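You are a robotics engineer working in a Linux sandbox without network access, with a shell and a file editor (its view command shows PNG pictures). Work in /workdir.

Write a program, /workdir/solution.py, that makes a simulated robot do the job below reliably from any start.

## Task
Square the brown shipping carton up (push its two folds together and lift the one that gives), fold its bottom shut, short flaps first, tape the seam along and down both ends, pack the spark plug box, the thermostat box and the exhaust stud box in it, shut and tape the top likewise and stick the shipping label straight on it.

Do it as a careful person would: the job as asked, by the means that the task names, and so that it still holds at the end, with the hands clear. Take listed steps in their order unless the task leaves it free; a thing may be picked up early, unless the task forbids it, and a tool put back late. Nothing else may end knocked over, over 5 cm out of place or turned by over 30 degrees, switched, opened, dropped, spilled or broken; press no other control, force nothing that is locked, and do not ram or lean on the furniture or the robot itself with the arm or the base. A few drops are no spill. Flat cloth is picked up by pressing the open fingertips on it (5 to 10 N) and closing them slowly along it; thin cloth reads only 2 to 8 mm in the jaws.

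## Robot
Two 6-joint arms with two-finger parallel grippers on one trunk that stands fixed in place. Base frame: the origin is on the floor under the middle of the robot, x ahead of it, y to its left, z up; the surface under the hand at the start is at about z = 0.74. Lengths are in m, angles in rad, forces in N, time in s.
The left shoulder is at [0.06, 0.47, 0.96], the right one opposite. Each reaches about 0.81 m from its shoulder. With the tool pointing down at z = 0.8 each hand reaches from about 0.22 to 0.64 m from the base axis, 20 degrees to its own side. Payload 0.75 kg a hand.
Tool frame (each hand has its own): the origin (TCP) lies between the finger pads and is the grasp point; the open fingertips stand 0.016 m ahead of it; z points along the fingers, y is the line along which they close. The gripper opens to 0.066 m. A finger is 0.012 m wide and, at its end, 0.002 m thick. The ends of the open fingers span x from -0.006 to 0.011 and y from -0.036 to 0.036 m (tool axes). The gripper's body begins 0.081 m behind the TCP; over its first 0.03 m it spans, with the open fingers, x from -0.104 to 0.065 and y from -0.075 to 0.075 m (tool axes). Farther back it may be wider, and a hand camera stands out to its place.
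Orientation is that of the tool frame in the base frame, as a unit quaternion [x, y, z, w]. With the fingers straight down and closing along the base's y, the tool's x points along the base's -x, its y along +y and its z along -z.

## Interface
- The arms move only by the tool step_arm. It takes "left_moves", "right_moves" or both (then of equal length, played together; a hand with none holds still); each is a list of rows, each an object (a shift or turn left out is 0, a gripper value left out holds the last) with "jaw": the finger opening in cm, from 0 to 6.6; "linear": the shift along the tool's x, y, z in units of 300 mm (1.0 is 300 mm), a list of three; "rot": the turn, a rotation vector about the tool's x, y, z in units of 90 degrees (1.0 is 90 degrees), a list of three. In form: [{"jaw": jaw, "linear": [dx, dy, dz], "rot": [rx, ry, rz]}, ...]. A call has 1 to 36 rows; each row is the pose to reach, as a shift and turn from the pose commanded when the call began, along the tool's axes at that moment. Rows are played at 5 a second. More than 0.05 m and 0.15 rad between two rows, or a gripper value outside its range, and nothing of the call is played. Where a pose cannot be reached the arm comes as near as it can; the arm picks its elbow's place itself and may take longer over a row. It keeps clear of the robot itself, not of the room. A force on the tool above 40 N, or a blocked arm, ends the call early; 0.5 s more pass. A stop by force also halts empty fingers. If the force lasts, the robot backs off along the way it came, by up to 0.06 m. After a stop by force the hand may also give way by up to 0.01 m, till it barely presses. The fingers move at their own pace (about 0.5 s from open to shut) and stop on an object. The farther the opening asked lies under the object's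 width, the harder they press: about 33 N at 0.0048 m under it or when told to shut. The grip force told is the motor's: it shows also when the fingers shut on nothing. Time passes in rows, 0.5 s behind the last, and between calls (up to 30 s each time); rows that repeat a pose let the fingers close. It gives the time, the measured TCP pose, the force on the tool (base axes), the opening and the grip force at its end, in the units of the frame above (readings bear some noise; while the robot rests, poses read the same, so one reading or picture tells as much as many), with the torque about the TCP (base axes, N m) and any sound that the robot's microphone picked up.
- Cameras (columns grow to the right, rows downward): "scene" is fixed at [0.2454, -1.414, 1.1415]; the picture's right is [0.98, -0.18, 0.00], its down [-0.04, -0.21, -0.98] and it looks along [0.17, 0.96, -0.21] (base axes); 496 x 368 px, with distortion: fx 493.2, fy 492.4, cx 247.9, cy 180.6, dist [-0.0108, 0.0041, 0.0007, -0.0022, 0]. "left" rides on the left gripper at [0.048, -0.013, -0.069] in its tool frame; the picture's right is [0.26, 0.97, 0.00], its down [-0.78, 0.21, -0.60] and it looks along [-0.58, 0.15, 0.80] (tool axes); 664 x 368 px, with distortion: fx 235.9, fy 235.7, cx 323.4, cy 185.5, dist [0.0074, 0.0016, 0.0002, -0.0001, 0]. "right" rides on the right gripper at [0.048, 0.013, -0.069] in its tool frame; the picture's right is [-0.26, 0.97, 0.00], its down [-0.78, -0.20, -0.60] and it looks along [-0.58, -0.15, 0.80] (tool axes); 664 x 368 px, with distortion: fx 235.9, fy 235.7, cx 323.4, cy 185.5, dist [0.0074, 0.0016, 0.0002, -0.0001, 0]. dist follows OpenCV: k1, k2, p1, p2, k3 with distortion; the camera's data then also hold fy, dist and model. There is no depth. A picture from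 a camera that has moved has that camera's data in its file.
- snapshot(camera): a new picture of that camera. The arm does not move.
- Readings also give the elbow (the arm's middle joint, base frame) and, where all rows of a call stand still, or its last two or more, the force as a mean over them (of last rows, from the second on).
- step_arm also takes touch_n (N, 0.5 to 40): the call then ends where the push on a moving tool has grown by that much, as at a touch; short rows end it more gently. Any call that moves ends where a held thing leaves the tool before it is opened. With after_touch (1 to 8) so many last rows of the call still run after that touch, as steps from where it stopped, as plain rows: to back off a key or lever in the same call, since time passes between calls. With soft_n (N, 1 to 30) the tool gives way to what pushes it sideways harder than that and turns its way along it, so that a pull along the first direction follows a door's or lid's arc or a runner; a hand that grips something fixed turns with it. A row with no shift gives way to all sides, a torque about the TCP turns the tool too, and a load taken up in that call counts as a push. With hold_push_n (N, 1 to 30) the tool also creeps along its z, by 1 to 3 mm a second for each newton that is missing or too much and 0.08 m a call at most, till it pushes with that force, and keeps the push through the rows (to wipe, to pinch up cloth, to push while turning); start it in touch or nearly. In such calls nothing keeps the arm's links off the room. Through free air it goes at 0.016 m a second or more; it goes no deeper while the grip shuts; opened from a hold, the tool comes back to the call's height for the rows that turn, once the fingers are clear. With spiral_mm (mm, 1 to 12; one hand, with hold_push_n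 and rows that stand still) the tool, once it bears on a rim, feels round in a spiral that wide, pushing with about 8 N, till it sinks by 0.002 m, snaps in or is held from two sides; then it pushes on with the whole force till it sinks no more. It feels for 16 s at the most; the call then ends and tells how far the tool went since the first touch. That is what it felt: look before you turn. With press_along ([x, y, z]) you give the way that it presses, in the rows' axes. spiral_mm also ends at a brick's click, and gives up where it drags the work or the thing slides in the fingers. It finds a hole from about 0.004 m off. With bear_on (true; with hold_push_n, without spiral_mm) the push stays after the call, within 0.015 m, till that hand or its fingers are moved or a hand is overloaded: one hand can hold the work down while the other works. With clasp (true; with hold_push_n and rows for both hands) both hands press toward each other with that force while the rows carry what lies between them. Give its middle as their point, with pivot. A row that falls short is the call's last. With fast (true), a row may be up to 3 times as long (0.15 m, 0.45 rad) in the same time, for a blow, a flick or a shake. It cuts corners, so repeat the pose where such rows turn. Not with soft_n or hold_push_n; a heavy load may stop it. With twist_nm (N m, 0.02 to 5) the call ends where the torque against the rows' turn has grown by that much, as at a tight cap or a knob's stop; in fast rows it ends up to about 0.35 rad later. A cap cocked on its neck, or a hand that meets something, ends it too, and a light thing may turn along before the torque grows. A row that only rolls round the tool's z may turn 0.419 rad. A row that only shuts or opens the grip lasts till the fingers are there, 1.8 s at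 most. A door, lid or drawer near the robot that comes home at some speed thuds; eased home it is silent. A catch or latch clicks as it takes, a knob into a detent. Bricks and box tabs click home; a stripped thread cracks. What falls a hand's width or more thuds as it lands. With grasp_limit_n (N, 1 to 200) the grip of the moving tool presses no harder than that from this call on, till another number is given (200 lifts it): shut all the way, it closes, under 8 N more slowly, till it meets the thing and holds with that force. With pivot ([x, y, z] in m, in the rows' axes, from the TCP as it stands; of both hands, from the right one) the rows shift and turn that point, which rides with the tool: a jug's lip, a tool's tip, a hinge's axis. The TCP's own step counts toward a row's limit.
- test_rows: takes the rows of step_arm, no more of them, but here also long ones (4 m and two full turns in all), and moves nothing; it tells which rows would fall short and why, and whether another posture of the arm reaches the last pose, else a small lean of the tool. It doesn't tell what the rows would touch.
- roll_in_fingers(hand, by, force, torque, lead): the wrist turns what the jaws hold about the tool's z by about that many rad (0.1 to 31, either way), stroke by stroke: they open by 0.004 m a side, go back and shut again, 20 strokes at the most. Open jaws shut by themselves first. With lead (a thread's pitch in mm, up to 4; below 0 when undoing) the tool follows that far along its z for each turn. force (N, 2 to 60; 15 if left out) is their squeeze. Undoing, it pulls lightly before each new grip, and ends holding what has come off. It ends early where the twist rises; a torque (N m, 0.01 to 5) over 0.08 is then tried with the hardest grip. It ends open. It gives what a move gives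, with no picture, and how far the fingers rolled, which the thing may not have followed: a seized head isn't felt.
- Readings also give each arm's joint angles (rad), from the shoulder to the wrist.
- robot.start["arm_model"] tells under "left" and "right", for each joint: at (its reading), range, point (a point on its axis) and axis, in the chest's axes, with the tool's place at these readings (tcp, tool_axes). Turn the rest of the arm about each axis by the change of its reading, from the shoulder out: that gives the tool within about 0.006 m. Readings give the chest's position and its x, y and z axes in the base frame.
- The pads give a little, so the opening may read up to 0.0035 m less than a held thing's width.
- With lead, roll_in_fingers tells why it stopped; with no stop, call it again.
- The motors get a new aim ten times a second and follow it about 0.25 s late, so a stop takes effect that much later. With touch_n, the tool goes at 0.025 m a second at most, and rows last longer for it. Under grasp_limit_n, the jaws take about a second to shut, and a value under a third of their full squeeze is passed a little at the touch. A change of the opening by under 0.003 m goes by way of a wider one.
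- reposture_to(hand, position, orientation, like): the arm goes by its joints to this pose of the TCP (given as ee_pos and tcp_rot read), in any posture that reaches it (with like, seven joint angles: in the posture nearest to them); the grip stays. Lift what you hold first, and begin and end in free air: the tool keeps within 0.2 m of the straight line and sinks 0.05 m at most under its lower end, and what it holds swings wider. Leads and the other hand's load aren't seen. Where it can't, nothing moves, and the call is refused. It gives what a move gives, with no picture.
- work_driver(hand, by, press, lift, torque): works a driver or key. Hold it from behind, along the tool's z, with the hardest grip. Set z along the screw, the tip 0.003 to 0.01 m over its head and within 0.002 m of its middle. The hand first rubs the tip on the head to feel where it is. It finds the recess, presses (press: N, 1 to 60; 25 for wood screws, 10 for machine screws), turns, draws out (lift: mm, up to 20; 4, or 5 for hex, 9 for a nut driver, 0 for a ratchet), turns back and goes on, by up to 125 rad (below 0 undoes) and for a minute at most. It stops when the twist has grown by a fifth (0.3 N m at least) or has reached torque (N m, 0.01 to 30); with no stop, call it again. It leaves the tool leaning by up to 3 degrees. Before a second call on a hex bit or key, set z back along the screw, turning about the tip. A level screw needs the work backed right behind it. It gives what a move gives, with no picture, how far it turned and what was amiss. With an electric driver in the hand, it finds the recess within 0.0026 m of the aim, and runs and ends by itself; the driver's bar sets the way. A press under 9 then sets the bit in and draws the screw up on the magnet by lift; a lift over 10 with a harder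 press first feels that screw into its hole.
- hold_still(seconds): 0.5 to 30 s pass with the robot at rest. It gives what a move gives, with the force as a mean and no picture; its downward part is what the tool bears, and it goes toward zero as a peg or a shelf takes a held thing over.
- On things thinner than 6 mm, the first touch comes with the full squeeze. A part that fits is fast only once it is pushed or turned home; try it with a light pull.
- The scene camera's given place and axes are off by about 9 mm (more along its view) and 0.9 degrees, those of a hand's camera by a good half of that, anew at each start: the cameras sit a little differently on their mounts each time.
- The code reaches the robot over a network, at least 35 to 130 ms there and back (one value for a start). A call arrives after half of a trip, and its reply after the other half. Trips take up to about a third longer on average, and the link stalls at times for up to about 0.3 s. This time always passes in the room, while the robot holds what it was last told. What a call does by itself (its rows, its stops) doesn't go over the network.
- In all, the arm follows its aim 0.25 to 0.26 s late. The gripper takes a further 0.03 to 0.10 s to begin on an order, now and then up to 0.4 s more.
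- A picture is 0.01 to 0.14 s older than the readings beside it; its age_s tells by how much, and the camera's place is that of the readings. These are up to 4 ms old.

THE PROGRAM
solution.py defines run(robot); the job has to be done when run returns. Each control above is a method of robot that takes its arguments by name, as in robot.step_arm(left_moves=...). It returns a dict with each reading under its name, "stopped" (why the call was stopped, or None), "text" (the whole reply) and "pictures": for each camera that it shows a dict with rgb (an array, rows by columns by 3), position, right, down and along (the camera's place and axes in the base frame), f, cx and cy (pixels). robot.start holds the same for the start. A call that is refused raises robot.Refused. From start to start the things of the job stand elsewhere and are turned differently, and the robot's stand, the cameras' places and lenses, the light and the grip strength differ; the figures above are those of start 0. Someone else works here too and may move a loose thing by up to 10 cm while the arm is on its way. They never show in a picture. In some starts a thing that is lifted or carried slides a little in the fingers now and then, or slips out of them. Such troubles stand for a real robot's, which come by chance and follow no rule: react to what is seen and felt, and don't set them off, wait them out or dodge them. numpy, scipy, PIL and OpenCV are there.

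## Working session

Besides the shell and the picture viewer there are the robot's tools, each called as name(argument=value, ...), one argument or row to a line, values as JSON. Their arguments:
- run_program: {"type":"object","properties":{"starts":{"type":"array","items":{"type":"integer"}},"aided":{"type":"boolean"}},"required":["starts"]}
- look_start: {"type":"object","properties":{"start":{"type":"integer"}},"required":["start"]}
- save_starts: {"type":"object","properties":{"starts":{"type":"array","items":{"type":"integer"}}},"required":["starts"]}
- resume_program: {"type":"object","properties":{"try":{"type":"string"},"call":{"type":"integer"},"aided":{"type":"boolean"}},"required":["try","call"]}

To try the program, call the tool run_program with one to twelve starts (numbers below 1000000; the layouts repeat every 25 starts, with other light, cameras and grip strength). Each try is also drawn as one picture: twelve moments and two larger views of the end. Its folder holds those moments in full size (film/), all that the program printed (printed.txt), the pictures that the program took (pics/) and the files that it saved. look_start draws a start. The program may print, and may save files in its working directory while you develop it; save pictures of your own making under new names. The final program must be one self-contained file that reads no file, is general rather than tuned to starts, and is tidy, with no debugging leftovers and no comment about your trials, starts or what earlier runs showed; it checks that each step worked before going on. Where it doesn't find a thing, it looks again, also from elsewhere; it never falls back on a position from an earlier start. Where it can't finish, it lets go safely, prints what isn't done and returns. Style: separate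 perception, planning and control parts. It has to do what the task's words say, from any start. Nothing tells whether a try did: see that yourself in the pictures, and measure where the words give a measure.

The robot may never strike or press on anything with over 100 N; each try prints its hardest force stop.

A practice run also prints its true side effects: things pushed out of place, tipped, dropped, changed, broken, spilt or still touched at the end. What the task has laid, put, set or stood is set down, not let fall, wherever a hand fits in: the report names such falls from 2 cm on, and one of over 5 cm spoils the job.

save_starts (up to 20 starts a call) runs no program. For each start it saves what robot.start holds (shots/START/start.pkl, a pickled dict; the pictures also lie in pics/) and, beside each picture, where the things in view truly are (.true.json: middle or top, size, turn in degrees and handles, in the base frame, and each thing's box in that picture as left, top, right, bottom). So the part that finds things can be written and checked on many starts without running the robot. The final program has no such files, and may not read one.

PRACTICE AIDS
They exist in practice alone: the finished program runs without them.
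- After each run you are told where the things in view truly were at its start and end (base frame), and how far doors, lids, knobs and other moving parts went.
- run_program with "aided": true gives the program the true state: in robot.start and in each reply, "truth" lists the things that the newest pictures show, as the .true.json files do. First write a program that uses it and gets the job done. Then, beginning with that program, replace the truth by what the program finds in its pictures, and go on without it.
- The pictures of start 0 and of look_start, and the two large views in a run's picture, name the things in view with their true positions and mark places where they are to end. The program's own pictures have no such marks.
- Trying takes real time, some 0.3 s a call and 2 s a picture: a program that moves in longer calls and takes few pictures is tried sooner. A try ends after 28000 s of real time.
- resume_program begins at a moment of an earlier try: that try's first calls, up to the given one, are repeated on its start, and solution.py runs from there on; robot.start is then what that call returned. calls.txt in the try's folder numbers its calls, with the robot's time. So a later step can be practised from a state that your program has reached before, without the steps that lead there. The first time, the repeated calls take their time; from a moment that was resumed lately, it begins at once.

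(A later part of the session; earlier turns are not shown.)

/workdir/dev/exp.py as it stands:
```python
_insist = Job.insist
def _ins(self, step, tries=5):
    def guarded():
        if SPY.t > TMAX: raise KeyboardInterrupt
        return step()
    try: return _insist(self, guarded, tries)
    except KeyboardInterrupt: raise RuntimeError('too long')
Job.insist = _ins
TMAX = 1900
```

```bash
cd /workdir && ls src dev && wc -l src/* && cat mk.sh && diff -rq src /tmp/src_071
```

```text
dev:
an.py
base0.py
c1.py
c2.py
c3.py
c4.py
c5.py
c6.py
c7.py
c8.py
cal1.py
cal2.py
col.py
dry.py
dry0.py
dry1.py
dry_patch.py
e1.py
e2.py
e3.py
ed.py
exp.py
exp_base.py
exp_station.py
final.py
fing.py
fit0.py
fw.py
gap.py
gg.py
gs.py
gy.py
gy2.py
gy3.py
gy4.py
harness.py
harness_old.py
hv.py
ident.py
ident2.py
kin.py
kp.py
kp2.py
lab.py
lg.py
lib.py
old1.py
old2.py
old3.py
r.sh
s.sh
t1.py
t10.py
t11.py
t12.py
t13.py
t2.py
t3.py
t4.py
t5.py
t6.py
t7.py
t8.py
t9.py
top.py
tp.py
tq.py
truth.py
tw.py
w1.py
w2.py
w3.py

src:
a_head.py
a_shape.py
b_kin.py
c_view.py
d_calib.py
e_things.py
f_world.py
h_plan.py
i_route.py
j_grasp.py
k_moves.py
l_layout.py
m_ctrl.py
n_look.py
p_job.py
q_run.py
   146 src/a_head.py
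   126 src/a_shape.py
    91 src/b_kin.py
   218 src/c_view.py
   151 src/d_calib.py
   390 src/e_things.py
    27 src/f_world.py
    54 src/h_plan.py
   117 src/i_route.py
    66 src/j_grasp.py
   354 src/k_moves.py
   246 src/l_layout.py
   310 src/m_ctrl.py
   200 src/n_look.py
   594 src/p_job.py
    12 src/q_run.py
  3102 total
#!/bin/bash
# usage: mk.sh LAST [rundir:checkpoint ...]
cd /workdir; cat src/*.py dev/harness.py dev/truth.py dev/exp.py > solution.py
echo "LAST=$1;RESUME=[]" >> solution.py; shift
for a in "$@"; do d=${a%:*}; k=${a#*:}; l=$(grep "CHECKPOINT $k " runs/$d/out.txt); echo "$d $l"; echo "RESUME.append(('$d',$k,${l##* }))" >> solution.py; done
python3 -m py_compile solution.py; date +%T
```

```bash
cd /workdir && cat src/k_moves.py
```

```text
# =============================================================================
# Planning: manoeuvres
# =============================================================================

SHUT = 0.002
SPRUNG_BACK = 72 * DEG


def between(x, xs, *columns):
    """Each column's value at x."""
    return [np.interp(x, xs, column) for column in columns]


class Manoeuvre:
    """The plan of one step. ways holds each working arm's key poses and jaws its opening; cartons lists the
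    shapes that the carton takes meanwhile."""
    cartons = ()

    def __init__(self, ways, jaws):
        self.ways, self.jaws = ways, jaws

    @cached_property
    def postures(self):
        """For each arm, its ease and the wrist's bend."""
        return {arm: arm.chain.best_bend(way) for arm, way in self.ways.items()}

    @cached_property
    def volume(self):
        """The room that hands and carton take."""
        hands = [hand_spheres(self.jaws[arm]).at(pose).rows for arm, way in self.ways.items() for pose in way]
        rows = np.vstack(hands + [panel.spheres.rows for carton in self.cartons for panel in carton.panels()])
        return Spheres(rows)

    def merit(self, fixtures, at_least=-1.0):
        """1 or more if it is within easy reach and well clear of the fixtures; below 0 it is cramped."""
        ease = min(ease for ease, _ in self.postures.values()) / (10 * DEG)
        return ease if ease <= at_least else min(ease, (self.volume.gaps(fixtures).min() - 0.008) / 0.015)


class Shove:
    """A push on an edge of the flat carton, along an azimuth of its frame. Off the middle it also turns the carton."""
    GYRATION = 0.11

    def __init__(self, azimuth, aside, distance):
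        self.azimuth, self.distance = azimuth, distance
        along, across, half = direction(azimuth), direction(azimuth + np.pi / 2), vec(FLAT_HALF, LONG_CREASE + FLAP, 0)
        offset = aside * (abs(across @ half) - 0.047) + 1e-6
        self.point = offset * across - along * half
        self.pivot, self.lever = -self.GYRATION ** 2 / offset * across, offset + self.GYRATION ** 2 / offset
        self.result = self.motion(1)

    def motion(self, share):
        return Pose(self.pivot, rot_z(-share * self.distance / self.lever)) @ Pose(-self.pivot)


class Sliding(Manoeuvre):
    """Two fingertips that brush the table give the flat carton a Shove."""

    def __init__(self, arm, flat, shove, dip, roll):
        self.arm, self.flat, self.shove, self.R = arm, flat, shove, pointing(shove.azimuth, dip, roll)
        self.goal = flat @ shove.result
        self.ways = {arm: [self.push(0, 0.018) + 0.07 * EZ, self.push(0, 0.018), self.push(1), self.push(1, 0.02) + 0.05 * EZ]}
        self.jaws = {arm: JAW_OPEN}

    def push(self, share, gap=0.005):
        point = self.shove.point - gap * direction(self.shove.azimuth) - 0.001 * EZ
        return self.flat @ self.shove.motion(share) @ tips_at(point, self.R)


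class Shifting(Manoeuvre):
    """Both hands press lightly on the flat carton's folds and slide it between them."""
    last = 1

    def __init__(self, arms, flat, goal, dips):
        self.flat, self.goal, self.dips = flat, goal, dict(zip(arms, vec(*dips) * DEG))
        self.ways = {arm: [self.clasp(arm, 0, 0.015) + 0.07 * EZ, self.clasp(arm, 0, 0.012), self.clasp(arm, 0.5),
                           self.clasp(arm, 1), self.clasp(arm, 1, 0.02)] for arm in arms}
        self.jaws = dict.fromkeys(arms, JAW_OPEN)

    def clasp(self, arm, stage, gap=0.0):
        R = pointing(np.pi * (arm.name == "right"), self.dips[arm])
        return self.flat.toward(self.goal, stage) @ tips_at(vec(-arm.chain.side * (FLAT_HALF + 0.005 + gap), 0, -0.001), R)


class Squaring(Manoeuvre):
    """The left fingers stop the flat carton's low fold. One right finger pushes the raised fold against them and
    lifts it; then the other bears on the top and bends the carton past square, so that it stays open."""
    SPAN = 0.055
    LIFTING_TIP, BEARING_TIP, STOPPING_TIP = vec(0.004, -SPAN / 2, 0.016), vec(0.004, SPAN / 2 + 0.001, 0.016), vec(-0.001, 0, 0.016)

    def __init__(self, arms, flat):
        self.flat = flat
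        left, right = arms
        self.ways = {left: [self.stop(0.012, 0.06), self.stop(0.012, 0.004), self.stop(0.002, 0.006, 94 * DEG)],
                     right: [self.push(0.014, 0.07), self.push(0, 0.008), *(self.lift(a * DEG) for a in (20, 45, 75, 94)),
                             *(self.bend(stage) for stage in range(6))]}
        self.ways[left].append(self.ways[left][-1] @ Pose(-0.1 * EZ))
        self.jaws = {left: 0.06, right: self.SPAN}
        self.cartons = [lying_carton(flat, angle * DEG) for angle in (2, 90, 130)]

    @staticmethod
    def result(flat):
        return lying_carton(flat @ Pose(0.025 * EX), SPRUNG_BACK)

    def stop(self, gap, height, opened=0.0):
        R = pointing(0, np.interp(opened / DEG, (6, 45, 100), (67, 47, 41)) * DEG)
        return self.flat @ Pose(vec(-FLAT_HALF - gap, 0, height) - R @ self.STOPPING_TIP, R)

    def right_hand(self, point, dip, tip):
        R = pointing(np.pi, dip, np.pi / 2)
        return self.flat @ Pose(point - R @ tip, R)

    def push(self, gap, height):
        return self.right_hand(vec(FLAT_HALF + gap, 0, height), 69 * DEG, self.LIFTING_TIP)

    @staticmethod
    def fold(opened):
        return vec(FLAT_HALF - WIDTH + WIDTH * np.cos(opened), 0, BOARD + WIDTH * np.sin(opened))

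    def lift(self, opened, squeeze=0.025, lean=0.0):
        x, z, dip = between(opened / DEG, (6, 30, 60, 90), (-squeeze, -0.008, -0.003, 0),
                            (-0.001, -0.003, -0.006, -0.006), (69, 63, 55, 55))
        return self.right_hand(self.fold(opened) + (x, 0, z), dip * DEG + lean, self.LIFTING_TIP)

    def bend(self, stage):
        opened, shift, press, dip = between(stage, range(6), (94, 110, 130, 110, 90, 70), (0, 0, 0.02, 0.02, 0.02, 0.02),
                                            (0.015, 0.015, 0.008, 0.004, 0.002, 0), (92, 100, 100, 100, 92, 92))
        return self.right_hand(self.fold(opened * DEG) + (shift - self.SPAN, 0, BOARD - press), dip * DEG, self.BEARING_TIP)


class Standing(Manoeuvre):
    """A hand pinches the lying carton's upper flap, at a slant to its edge, and stands the carton on end."""
    LIFT = 0.018

    def __init__(self, arm, carton, station, slant, camera_up):
        self.arm, self.carton, self.goal = arm, carton, station
        side = arm.chain.side
        R = axes((-side * np.sin(slant), 0, -np.cos(slant)), x=side * (-1 if camera_up else 1) * EX)
        self.pinch = tips_at(vec(0.02 * side, -BOARD / 2, FLAP - 0.03), R)
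        astride = tips_at(carton.flap(2)(self.pinch(FINGERTIP)) - 0.005 * EZ, self.hold(0).R)
        self.ways = {arm: [astride @ Pose(-0.06 * EZ) - 0.02 * EZ, astride, *(self.hold(share) for share in np.linspace(0, 1, 6)),
                           self.hold(1) @ Pose(-0.06 * EZ)]}
        self.jaws = {arm: 0.055}
        self.cartons = [self.carton_at(share, sag).resting() for share in np.linspace(0.2, 1, 5) for sag in (0.15, 0)]

    def carton_at(self, share, sag=0.0):
        """The carton at a share of its way; as it hangs from the flap, its turn may stay behind by the share sag."""
        start = self.carton.pose
        pose = Pose(start.toward(self.goal, share).p, start.toward(self.goal, share - sag).R)
        return self.carton.moved(pose).resting(self.LIFT * min(1, 2 * share))

    def hold(self, share):
        return self.carton_at(share).flap(2, 0, -26 * DEG * max(0, 1 - 3 * share)) @ self.pinch


class ShortFolding(Manoeuvre):
    """Each hand pushes the short flap on its side far enough in that it stays; this also squares the carton."""
    start, OVERBEND = 0, 158 * DEG

    def __init__(self, arms, carton):
        self.carton = carton
        self.ways = {arm: [self.push(arm, 0, 0.035) + 0.04 * EZ, self.push(arm, 0, 0.012), self.push(arm, np.pi / 2),
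                           self.push(arm, self.OVERBEND)] for arm in arms}
        self.jaws, self.cartons = dict.fromkeys(arms, SHUT), [carton]

    def push(self, arm, angle, gap=0.0):
        squared = (np.pi / 2 - self.carton.skew) * np.clip(angle / (70 * DEG), 0, 1)
        carton = Carton(self.carton.pose @ Pose(R=rot_z(-squared / 4)), self.carton.skew + squared)
        out, dip = between(angle / DEG, (0, 45, 90, 130, 150), (0.055, 0.055, 0.04, 0.036, 0.034), (45, 57, 70, 85, 85))
        k = end_wall(arm)
        R = pointing(heading(carton.wall(k).R[:, 1]), dip * DEG, -arm.chain.side * np.pi / 2)
        return tips_at(carton.flap(k, 0, angle)((0, -BOARD - 0.002 - gap, out)), R)


def end_wall(arm):
    return 3 if arm.name == "left" else 1


def long_wall(arm):
    return 2 if arm.name == "left" else 0


class LongFolding(Manoeuvre):
    """The left hand folds the far long flap down and the right hand the near one."""

    def __init__(self, arms, carton):
        self.carton = carton
        self.start = min(-1 * DEG, carton.flaps[0, ::2].min())
        self.ways = {arm: [self.push(arm, self.start, 0.016) + 0.06 * EZ, self.push(arm, self.start, 0.016), self.push(arm, 0),
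                           self.push(arm, 100 * DEG)] for arm in arms}
        self.jaws, self.cartons = dict(zip(arms, (SHUT, JAW_OPEN))), [carton]

    def push(self, arm, angle, gap=0.0):
        """Where the flap leans outward, the fingertips keep below its edge and the fingers' sides push."""
        yaw, turn = self.carton.pose.yaw, np.interp(angle / DEG, (0, 70), (22, 10)) * DEG
        R = pointing(yaw - turn, 40 * DEG, -np.pi / 2) if arm.name == "left" else pointing(yaw + np.pi / 2, 60 * DEG)
        edge = self.carton.flap(long_wall(arm), 0, angle) @ Pose(FLAP * EZ, rot_x(min(0, angle)))
        return tips_at(edge((0, -BOARD - 0.005 - gap, -0.02 + 0.004 * min(0, angle))), R)


class Splaying(Manoeuvre):
    """Both hands bend the long flaps outward, to make room for the hand that packs."""
    start, OVERBEND, REST = 0, -100 * DEG, -52 * DEG

    def __init__(self, arms, carton):
        self.carton = carton
        self.ways = {arm: [self.push(arm, 0, 0.025) + 0.05 * EZ, self.push(arm, 0, 0.025), self.push(arm, self.OVERBEND)]
                     for arm in arms}
        self.jaws, self.cartons = dict.fromkeys(arms, SHUT), [carton.folded(0, self.OVERBEND)]

    def push(self, arm, angle, gap=0.0):
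        R = pointing(self.carton.pose.yaw + np.pi * (arm.name == "right"), 55 * DEG)
        return tips_at(self.carton.flap(long_wall(arm), 0, angle)((0, 0.002 + gap, 0.06)), R)


class Clasping(Manoeuvre):
    """Both hands press their open fingertips on the carton's ends and take it through some poses."""

    def __init__(self, arms, carton, poses, tilts, rolls, height):
        self.carton, self.poses, self.tilts, self.height = carton, poses, vec(*tilts) * DEG, height
        self.rolls, self.last = dict(zip(arms, vec(*rolls) * DEG)), len(poses) - 1
        self.ways = {arm: [self.clasp(arm, 0, 0.05) + 0.04 * EZ, *(self.clasp(arm, stage) for stage in range(len(poses))),
                           self.clasp(arm, self.last, 0.03)] for arm in arms}
        self.jaws, self.cartons = dict.fromkeys(arms, 0.06), [carton.moved(pose) for pose in poses]

    def clasp(self, arm, stage, gap=0.0):
        k = min(int(stage), self.last - 1)
        wall = self.carton.moved(self.poses[k].toward(self.poses[k + 1], stage - k)).wall(end_wall(arm))
        tilt = np.interp(stage, range(len(self.tilts)), self.tilts)
        R = wall.R @ axes(EY, x=-EZ) @ rot_z(self.rolls[arm]) @ rot_y(tilt)
        return tips_at(wall((0, -BOARD - gap - 0.004 * abs(np.sin(tilt)), self.height)), R)


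def carrying(arms, carton, station, tilt=30, rolls=(-20, 20)):
    goal = Pose((*station.p[:2], carton.pose.p[2] + 0.003), station.R)
    return Clasping(arms, carton, [carton.pose, goal], (tilt, tilt), rolls, -0.005)


def turning_over(arms, carton, station, roll=-40):
    aloft = on_table(min(station.p[0], 0.38), -0.06, -np.pi / 2, 0.2)
    poses = [carton.pose, *(aloft @ Pose(R=rot_x(-angle * DEG)) for angle in (0, 60, 120, 180)),
             *(station @ Pose(height * EZ, rot_x(np.pi)) for height in (0.09, 0.052))]
    return Clasping(arms, carton, poses, (30, 25, 8, -8, -25, -35, -35), (roll, 20), -0.015)


class Taping(Manoeuvre):
    """The right hand rolls the gun up the carton's right end, along the seam and down the left end, and leans it
    back onto its blade. The left hand holds the flaps down ahead of the roller, then steadies the carton's edge.
    The roller's stations give its place along the carton and above its top, in mm, and the gun's lean in degrees.
    On a wall the handle pries the fingers apart, so there the hand also twists ahead of the gun by some degrees."""
    GRIP = tips_at(vec(-0.173, 0.035, -0.0205), pointing(0, 57 * DEG))
    READY, START = (150, 15, 22), (135, -58, 16)
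    OFF_THE_WALL, PRESSED, UP, PAST_THE_EDGE = (150, -45, 20), (112, -57, 13), (109, -3, 15), (114, 14, 17)
    ONTO_THE_TOP, ON_THE_TOP = [(102, 21, 18), (90, 16, 18), (86, -2, 17)], 8
    TO_THE_MIDDLE, TO_THE_EDGE = [(50, -4, 16), (10, -4, 15)], [(-45, -4, 13), (-104, -4, 13), (-112, 14, 20)]
    BEYOND_THE_EDGE = [(-130, 18, 48), (-140, 8, 58)]
    OFF_THE_FAR_WALL, ON_THE_FAR_WALL, TAIL = (-140, -12, 62), (-117, -30, 69), (-110, -60, 69)
    ON_THE_EDGE, LOW_ON_THE_WALL = -8, -40
    FIRMLY = -0.042
    CUT = [(-110, -48, 55), (-110, -54, 39)]
    CUT_HARDER = [(-108, -58, 31)]
    AWAY = [(-160, -50, 42), (-160, 40, 28)]

    def __init__(self, arms, carton, grip=GRIP):
        self.top, self.grip, self.swing = carton.top, grip, 0
        left, right = arms
        stations = [self.READY, self.START, *self.ONTO_THE_TOP[:2], self.TO_THE_MIDDLE[1], self.TO_THE_EDGE[1],
                    (-90, -6, 45), (-140, -10, 60), *self.AWAY]
        self.ways = {left: [self.hold_flaps(0.075), self.hold_flaps(0)], right: [self.roller(*s) for s in stations]}
        self.jaws, self.cartons = {left: JAW_OPEN, right: 0.022}, [carton]
        self.steadying = Manoeuvre({left: [self.steady(0.02), self.steady(0)]}, {left: SHUT})

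    @classmethod
    def taking(cls, gun):
        return [gun @ cls.GRIP @ Pose(-0.06 * EZ), gun @ cls.GRIP]

    def within_reach(self, arm, x, z, lean, twist):
        """The pose for a station; short of it if that would stretch the arm, less twisted if the wrist is at its limit."""
        x += next((short for short in range(0, 60, 3) if not arm.chain.stretched_by(self.roller(x + short, z, lean))), 0)
        poses = [self.roller(x, z, lean, twist - less) for less in range(12)]
        return next((pose for pose in poses if arm.chain.solve(pose, arm.bend) is not None), poses[0])

    def roller(self, x, z, lean, twist=0):
        """The tool's pose for a station. It allows for how the arm gives under its push and under the gun's weight."""
        gun = Pose(vec(x, np.interp(x, (-130, 10, 90), (6, 3, 0)), z) / 1000, axes(-EY, x=-EZ) @ rot_z(lean * DEG))
        return self.top @ gun @ self.hold(twist, np.interp(lean, (22, 50), (0, -9)))

    def hold(self, twist=0, swing=0):
        """The tool's pose in the gun's frame; a swing of the gun between the pads is given in mm at the roller."""
        swung = GUN_NECK @ Pose(R=rot_y((self.swing + swing) / 1000 / GUN_NECK.p[0])) @ GUN_NECK.inverse()
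        return swung @ self.grip @ Pose(R=rot_z(-twist * DEG))

    def hold_flaps(self, height):
        R = pointing(0, 42 * DEG)
        return self.top @ Pose(vec(-0.06, 0, height) - R @ vec(0.011, 0, 0.016), R)

    def steady(self, height):
        return self.top @ tips_at(vec(-0.07, 0.062, height), pointing(-40 * DEG, 30 * DEG, np.pi))


class Righting(Manoeuvre):
    """A hand takes the fallen tape gun by the rear of its handle and lifts it until it hangs from the fingers. Laying
    then drags its nose over the table, so that it trips and comes to lie right way up. dips are the tool's when it
    takes the gun, when it begins to drag it and when it has laid it down."""
    DRAG = (0.275, 0.165, 0.105, 0.045, 0, 0)
    SINK = (-0.018, 0, 0.008, 0.03, 0.065, 0.13)

    def __init__(self, arm, gun, goal, x, lean, roll, dips):
        point, hanging = vec(x, GUN_NECK.p[1], 0), 0.014 - x - GUN_HEIGHT
        take = Pose(gun(point), rot_z(gun.yaw) @ rot_x(lean) @ pointing(0, dips[0], roll))
        nearer = take.toward(rest_pose(arm.chain), 0.4).p
        hung = Pose((*nearer[:2], take.p[2] + hanging + 0.04), pointing(gun.yaw, (dips[0] + np.pi / 2) / 2, roll))
        roll += np.pi * (gun.R[2, 2] * goal.R[2, 2] < 0)
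        lay = [Pose(goal(point + ahead * EX) + (hanging - sink) * EZ, pointing(goal.yaw, np.interp(sink, (0.03, hanging), dips[1:]), roll))
               for ahead, sink in [*zip(self.DRAG, self.SINK), (0, hanging)]]
        self.ways, self.jaws = {arm: [take @ Pose(-0.06 * EZ), take, take + 0.06 * EZ, hung]}, {arm: 0.055}
        self.laying = Manoeuvre({arm: lay}, self.jaws)
        self.load = GUN.at(hung.inverse() @ Pose(hung.p, rot_z(gun.yaw) @ rot_y(np.pi / 2) @ rot_z(-gun.yaw) @ gun.R) @ Pose(-point))


class Peeling(Manoeuvre):
    """A hand pinches the label's free end from above and below and draws it off the feeder."""
    PINCH = Pose(-0.035 * EX)

    def __init__(self, arm, label, askew, roll):
        self.arm, self.askew, self.roll = arm, askew, roll
        pinch = tips_at(self.PINCH.p, pointing(askew, 14 * DEG, roll))
        way = [pinch - 0.045 * direction(askew, 10 * DEG)] + [pinch + vec(x, 0, z) for x, z in (
            (0, 0), (-0.01, 0.003), (-0.04, 0.01), (-0.085, 0.02), (-0.105, 0.05))]
        self.ways, self.jaws = {arm: [label @ pose for pose in way]}, {arm: 0.03}


class Labelling(Manoeuvre):
    """The holder lays the label on a top flap, free end first, and keeps its own body beyond the carton's end.
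    The presser presses the label on, from that end. hold is the holder's pose in the label's frame."""
    DROOP = Peeling.PINCH @ Pose(R=rot_y(10 * DEG)) @ Peeling.PINCH.inverse()
    WHILE_HELD, WHEN_FREE = np.linspace(0.04, 0.004, 4), np.linspace(-0.008, -0.044, 4)

    def __init__(self, peeling, presser, carton, flap, turn, dip, roll):
        self.holder, self.presser, self.pressing = peeling.arm, presser, pointing(np.pi, dip, roll)
        self.hold = tips_at(Peeling.PINCH.p, pointing(peeling.askew, 0, peeling.roll))
        self.pitch = 21 * DEG / np.cos(peeling.askew)
        self.spot = carton.top @ Pose(0.038 * flap * EY, rot_z(turn)) @ Pose(-0.055 * abs(peeling.askew) * EX)
        self.ways = {self.holder: [self.lay(-0.02, 0.085), self.lay(-0.035, 0.008), self.lay(-0.13, 0.04)],
                     presser: [self.press(0.11, 0.08), self.press(0.04, 0), self.press(-0.044, 0)]}
        self.jaws = {self.holder: 0.0, presser: 0.04}

    def lay(self, x, height):
        return self.spot @ Pose((x, 0, height), rot_y(self.pitch)) @ Peeling.PINCH.inverse() @ self.hold

    def press(self, x, height):
        return self.spot @ tips_at(vec(x, 0, height + 0.003), self.pressing)
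```

```bash
cd /workdir && cat src/l_layout.py
```

```text
# =============================================================================
# Planning: where on the table to work
# =============================================================================

def appraise(make, fixtures, at_least):
    """The least merit of the manoeuvres that a function yields, and those; it gives up below at_least."""
    merit, manoeuvres = 1.0, []
    try:
        for manoeuvre in make():
            manoeuvres.append(manoeuvre)
            merit = min(merit, manoeuvre.merit(fixtures, at_least))
            if merit <= at_least:
                break
    except Failure:
        merit = -np.inf
    return merit, manoeuvres


def choose(options, fixtures, what):
    """Of options, each a cost and a function that yields manoeuvres, the manoeuvres with the best merit less cost."""
    best, chosen = -2.5, None
    for cost, make in sorted(options, key=lambda option: option[0]):
        if 1 - cost > best:
            merit, manoeuvres = appraise(make, fixtures, best + cost)
            if merit - cost > best:
                best, chosen = merit - cost, manoeuvres
    if not chosen:
        raise Failure(f"there is no room or reach for {what}")
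    return chosen


def upright_carton(station, on_flaps):
    return Carton(station, flaps=[[0] * 4, [0 if on_flaps else np.pi / 2] * 4]).resting()


def stations(table, ideal, xs, ys, yaws):
    """Places for the carton on the table, each with a cost for being off the ideal and for a corner that overhangs."""
    for place in product(xs, ys, vec(*yaws) * DEG):
        overhang = table.distance(Block(on_table(*place), (LENGTH + 0.02, WIDTH + 0.02, 0)).corners).max()
        if overhang < 0.04:
            yield np.linalg.norm((place - ideal) * (4, 4, 1.2)) + 12 * overhang, on_table(*place)


def plan_taping_station(arms, table, fixtures):
    def work(station):
        for on_flaps in (False, True):
            carton = upright_carton(station, on_flaps).folded(np.pi / 2, np.pi / 2)
            taping = Taping(arms, carton)
            yield from (taping, taping.steadying, carrying(arms, carton, station))
    places = stations(table, vec(0.36, -0.17, -59 * DEG), np.arange(0.34, 0.45, 0.02), np.arange(-0.2, -0.15, 0.015), (-56, -59, -62, -65))
    manoeuvres = choose([(cost, partial(work, station)) for cost, station in places], fixtures, "taping")
    return station_of(manoeuvres[0].cartons[0]), manoeuvres


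def plan_folding_station(arms, table, fixtures, taping_station):
    def work(station):
        low, tall = upright_carton(station, False), upright_carton(station, True)
        yield LongFolding(arms, low.folded(np.pi / 2, Splaying.REST))
        yield Splaying(arms, low)
        yield ShortFolding(arms, low)
        yield ShortFolding(arms, Carton(tall.pose, SPRUNG_BACK))
        yield LongFolding(arms, tall.folded(np.pi / 2, 0))
        yield carrying(arms, low.folded(np.pi / 2, 0), taping_station)
        yield turning_over(arms, upright_carton(taping_station, True).folded(np.pi / 2, np.pi / 2), station)
    places = stations(table, vec(0.36, 0, -75 * DEG), np.arange(0.3, 0.45, 0.015), np.arange(-0.1, 0.05, 0.02), (-91, -83, -75, -67, -59))
    manoeuvres = choose([(cost, partial(work, station)) for cost, station in places], fixtures, "folding")
    return station_of(manoeuvres[0].carton), manoeuvres


def station_of(carton):
    return on_table(*carton.pose.p[:2], carton.pose.yaw)


def plan_standing(arms, fixtures, carton, station):
    """A Standing that ends at the station or, where that is cramped, short of it."""
    def work(arm, goal, slant, camera_up):
        yield Standing(arm, carton, goal, slant * DEG, camera_up)
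    goals = [(0, station)] + [(5 * short, on_table(*(station.p - short * EY)[:2], carton.pose.yaw)) for short in (0.04, 0.08)]
    grips = ((30, False), (20, False), (10, False), (42, False), (42, True), (30, True), (20, True))
    options = [(0.005 * abs(slant - 30) + cost, partial(work, arm, goal, slant, camera_up))
               for arm in arms for cost, goal in goals for slant, camera_up in grips]
    return choose(options, fixtures, "standing the carton up")[0]


def erecting(arms, fixtures, flat, station):
    """The manoeuvres that take the carton from where it lies flat to its station."""
    yield Squaring(arms, flat)
    yield plan_standing(arms, fixtures, Squaring.result(flat), station)


def plan_squaring_station(arms, table, fixtures, station):
    places = stations(table, vec(0.37, -0.18, -90 * DEG), (0.32, 0.335, *np.arange(0.35, 0.46, 0.02)), (-0.22, -0.2, -0.18, -0.16), (-96, -90, -84, -76))
    manoeuvres = choose([(cost, partial(erecting, arms, fixtures, flat, station)) for cost, flat in places], fixtures, "squaring")
    return manoeuvres[0].flat, manoeuvres


def plan_sliding(arms, world, flat, goal):
    """A Shifting that takes the flat carton to the goal; where the hands cannot do that, a Sliding toward it."""
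    def off(pose):
        return np.linalg.norm([*(pose.p - goal.p), 0.2 * wrap(pose.yaw - goal.yaw)])

    def spare(pose):
        sheet = Block(pose, (2 * FLAT_HALF, 2 * (LONG_CREASE + FLAP), 0.002)).spheres
        return min(0.012, sheet.gaps(world.fixtures[len(ROBOT_STAND):]).min()) - world.table.distance(pose.p - 0.06 * EX)

    def ways():
        yield from (Shifting(arms, flat, goal, dips) for dips in product((70, 58), (90, 75, 105, 60)))
        shoves = [Shove(edge * np.pi / 2, aside, distance) for edge in range(4) for aside in (-1, -0.4, 0, 0.4, 1)
                  for distance in (0.025, 0.045, 0.07, 0.1)]
        for shove in sorted(shoves, key=lambda shove: off(flat @ shove.result)):
            if spare(flat @ shove.result) > spare(flat) - 0.002:
                yield from (Sliding(arm, flat, shove, dip * DEG, roll)
                            for dip in (75, 95, 60, 112, 130) for roll in (0, np.pi) for arm in arms)
    for way in ways():
        if way.merit(world.fixtures, 0.1) > 0.1:
            return way
    raise Failure("the flat carton cannot be brought within reach")


def slidings(arms, world, flat, goal):
    """The room that it takes to bring the flat carton to the goal, as manoeuvres."""
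    for _ in range(4):
        way = plan_sliding(arms, world, flat, goal)
        swept = Manoeuvre(way.ways, way.jaws)
        swept.cartons = [lying_carton(flat.toward(way.goal, share), 2 * DEG) for share in (0.5, 1)]
        yield swept
        flat = way.goal
        if flat is goal:
            break


def plan_carrying(arms, fixtures, carton, station):
    """The usual way to carry the carton or, where that is cramped, one with the hands turned otherwise."""
    def work(tilt, *rolls):
        yield carrying(arms, carton, station, tilt, rolls)
    grips = np.array(list(product((30, 50, 20), (-20, 25, -45, 60), (20, 50, 75, -15))))
    costs = np.abs(grips - grips[0]) @ (0.02, 0.01, 0.01)
    return choose([(cost + 0.7 * (cost > 0), partial(work, *grip)) for cost, grip in zip(costs, grips)], fixtures, "carrying")[0]


def plan_turning(arms, fixtures, carton, station):
    def work(roll):
        yield turning_over(arms, carton, station, roll)
    return choose([(-0.01 * (roll + 20), partial(work, roll)) for roll in range(-20, -61, -10)], fixtures, "turning over")[0]


def plan_righting(arm, obstacles, gun, goal):
    def work(*choice):
        righting = Righting(arm, gun, goal, *choice)
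        yield from (righting, righting.laying)
    choices = product((-0.225, -0.25), (0, 10, -10, 20, -20), (0, np.pi), (90, 72, 108, 55, 125), ((45, 90), (45, 75), (30, 60)))
    options = [(-10 * (x + 0.225) + 0.03 * abs(lean) + 0.004 * abs(dip - 72),
                partial(work, x, lean * DEG, roll, vec(dip, *dips) * DEG)) for x, lean, roll, dip, dips in choices]
    return choose(options, obstacles, "picking up the tape gun")[0]


def plan_labelling(arms, carton, label):
    """A Peeling and the Labelling that follows from it."""
    def work(peeling, *choice):
        yield peeling
        yield Labelling(peeling, arms[peeling.arm is arms[0]], carton, *choice)
    peelings = [Peeling(arm, label, askew * DEG, roll * np.pi / 2)
                for arm in arms for askew in (0, 12, -12, 25, -25, 38, -38) for roll in (1, -1)]
    peelings = [peeling for peeling in peelings if peeling.volume.gaps(carton.panels()).min() > 0.015]
    options = [(1.5 * abs(peeling.askew) + 0.01 * abs(dip - 60) + 0.05 * roll, partial(work, peeling, flap, turn, dip * DEG, roll))
               for peeling in peelings for flap in (1, -1) for turn in (0, np.pi) for dip in (60, 45, 80) for roll in (0, np.pi)]
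    return choose(options, ROBOT_STAND, "labelling")


def plan_labelling_station(arms, world):
    """Where the carton is or, if it is in the way there, a place to which it can be carried."""
    carton, here = world.carton, station_of(world.carton)

    def work(station):
        if station is not here:
            yield carrying(arms, carton, station)
        yield from plan_labelling(arms, carton.moved(station).resting(), world.feeder @ LABEL.pose)
    places = stations(world.table, vec(*here.p[:2], here.yaw), (0.31, 0.36), (-0.27, -0.2, 0.0, 0.08), (-60, -90))
    options = [(0, partial(work, here))] + [(0.7 + 0.3 * cost, partial(work, station)) for cost, station in places]
    first = choose(options, ROBOT_STAND, "labelling")[0]
    return station_of(first.cartons[-1]) if first.cartons else here


def parking_places(box, table, reserved, others, side):
    """Places for a box, clear of the reserved Spheres and of other things; the roomy ones to this side come first."""
    places = []
    for x, y, yaw in product(np.arange(0.22, 0.62, 0.015), np.arange(-0.1, 0.52, 0.015), np.arange(0, 180, 30) * DEG):
        if table.distance(vec(x, y, TABLE)) > 0 or reserved.distance(vec(x, y, TABLE + 0.02)) < 0.03:
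            continue
        place = standing((x, y, yaw), box.size)
        if table.distance(Block(on_table(x, y, yaw), (box.size + 0.02) * (1, 1, 0)).corners).max() < 1e-6:
            spare = reserved.gaps([place])[0]
            apart = min(min(other.distance(place.edges).min(), place.distance(other.edges).min()) for other in others)
            if spare > 0.015 and apart > 0.014:
                places.append((2 * min(spare, 0.04) + min(apart, 0.035) + 0.25 * side * y - 0.1 * x, place))
    return [place for _, place in sorted(places, key=lambda entry: -entry[0])]


def plan_parking(arms, name, world, reserved, carton):
    """A grasp and a place for a box that is in the way or cannot be packed from where it is, or None.
    Where the left hand cannot bring it straight to a good place, it is first brought within easy reach."""
    box, left = world.goods[name], arms[:1]
    obstacles = world.obstacles(box)
    others = [other for other in world.fixtures + list(world.goods.values()) if isinstance(other, Block) and other is not box]

    def packable(goal):
        return plan_packing(left, goal, name, carton, others + [TABLE_TOP] + carton.panels())

    def handy(goal):
        return any(grasps(left, goal, obstacles, plain=True))
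    panels = Spheres(*(panel.spheres.rows for panel in world.carton.panels()))
    for arm, keep_clear, suits in [(arms[0], reserved, packable)] + [(arm, panels, handy) for arm in arms if not handy(box)]:
        holds = list(islice(grasps([arm], box, obstacles), 4))
        places = parking_places(box, world.table, keep_clear, others, arm.chain.side) if holds else []
        for place in places[:600:2] + places[600::5]:
            for grasp, half_turn in product(holds, (0, np.pi)):
                goal = Block(place.pose @ Pose(R=rot_z(half_turn)), box.size)
                pose = goal.pose @ grasp.hold
                if room(arm, [pose + HOVER * EZ, pose], obstacles) > 0.007:
                    if suits(goal):
                        return grasp, goal
                    break
    return None


def plan_clearing(arms, world, manoeuvres, station):
    """The next box to move, as its name, grasp and new place, or None when all are well placed."""
    carton = upright_carton(station, False).folded(0, Splaying.REST)
    rows = np.vstack([manoeuvre.volume.rows for manoeuvre in manoeuvres])
    reserved, misplaced = Spheres(rows[rows[:, 2] - rows[:, 3] < TABLE + 0.075]), []
    spare = {name: reserved.gaps([box])[0] for name, box in world.goods.items()}
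    for name, box in world.goods.items():
        plan = spare[name] > 0.006 and plan_packing(arms[:1], box, name, carton, world.obstacles(box, carton))
        if plan:
            reserved = Spheres(reserved.rows, hand_spheres(JAW_OPEN).at(plan[0].pose).rows)
        else:
            misplaced.append(name)
    for name in sorted(misplaced, key=lambda name: np.linalg.norm(world.goods[name].pose.p - arms[0].chain.shoulder)):
        plan = plan_parking(arms, name, world, reserved, carton)
        if plan:
            return name, *plan
    if misplaced:
        raise Failure(f"there is no way to put the {misplaced[0]} aside")
    return None
```

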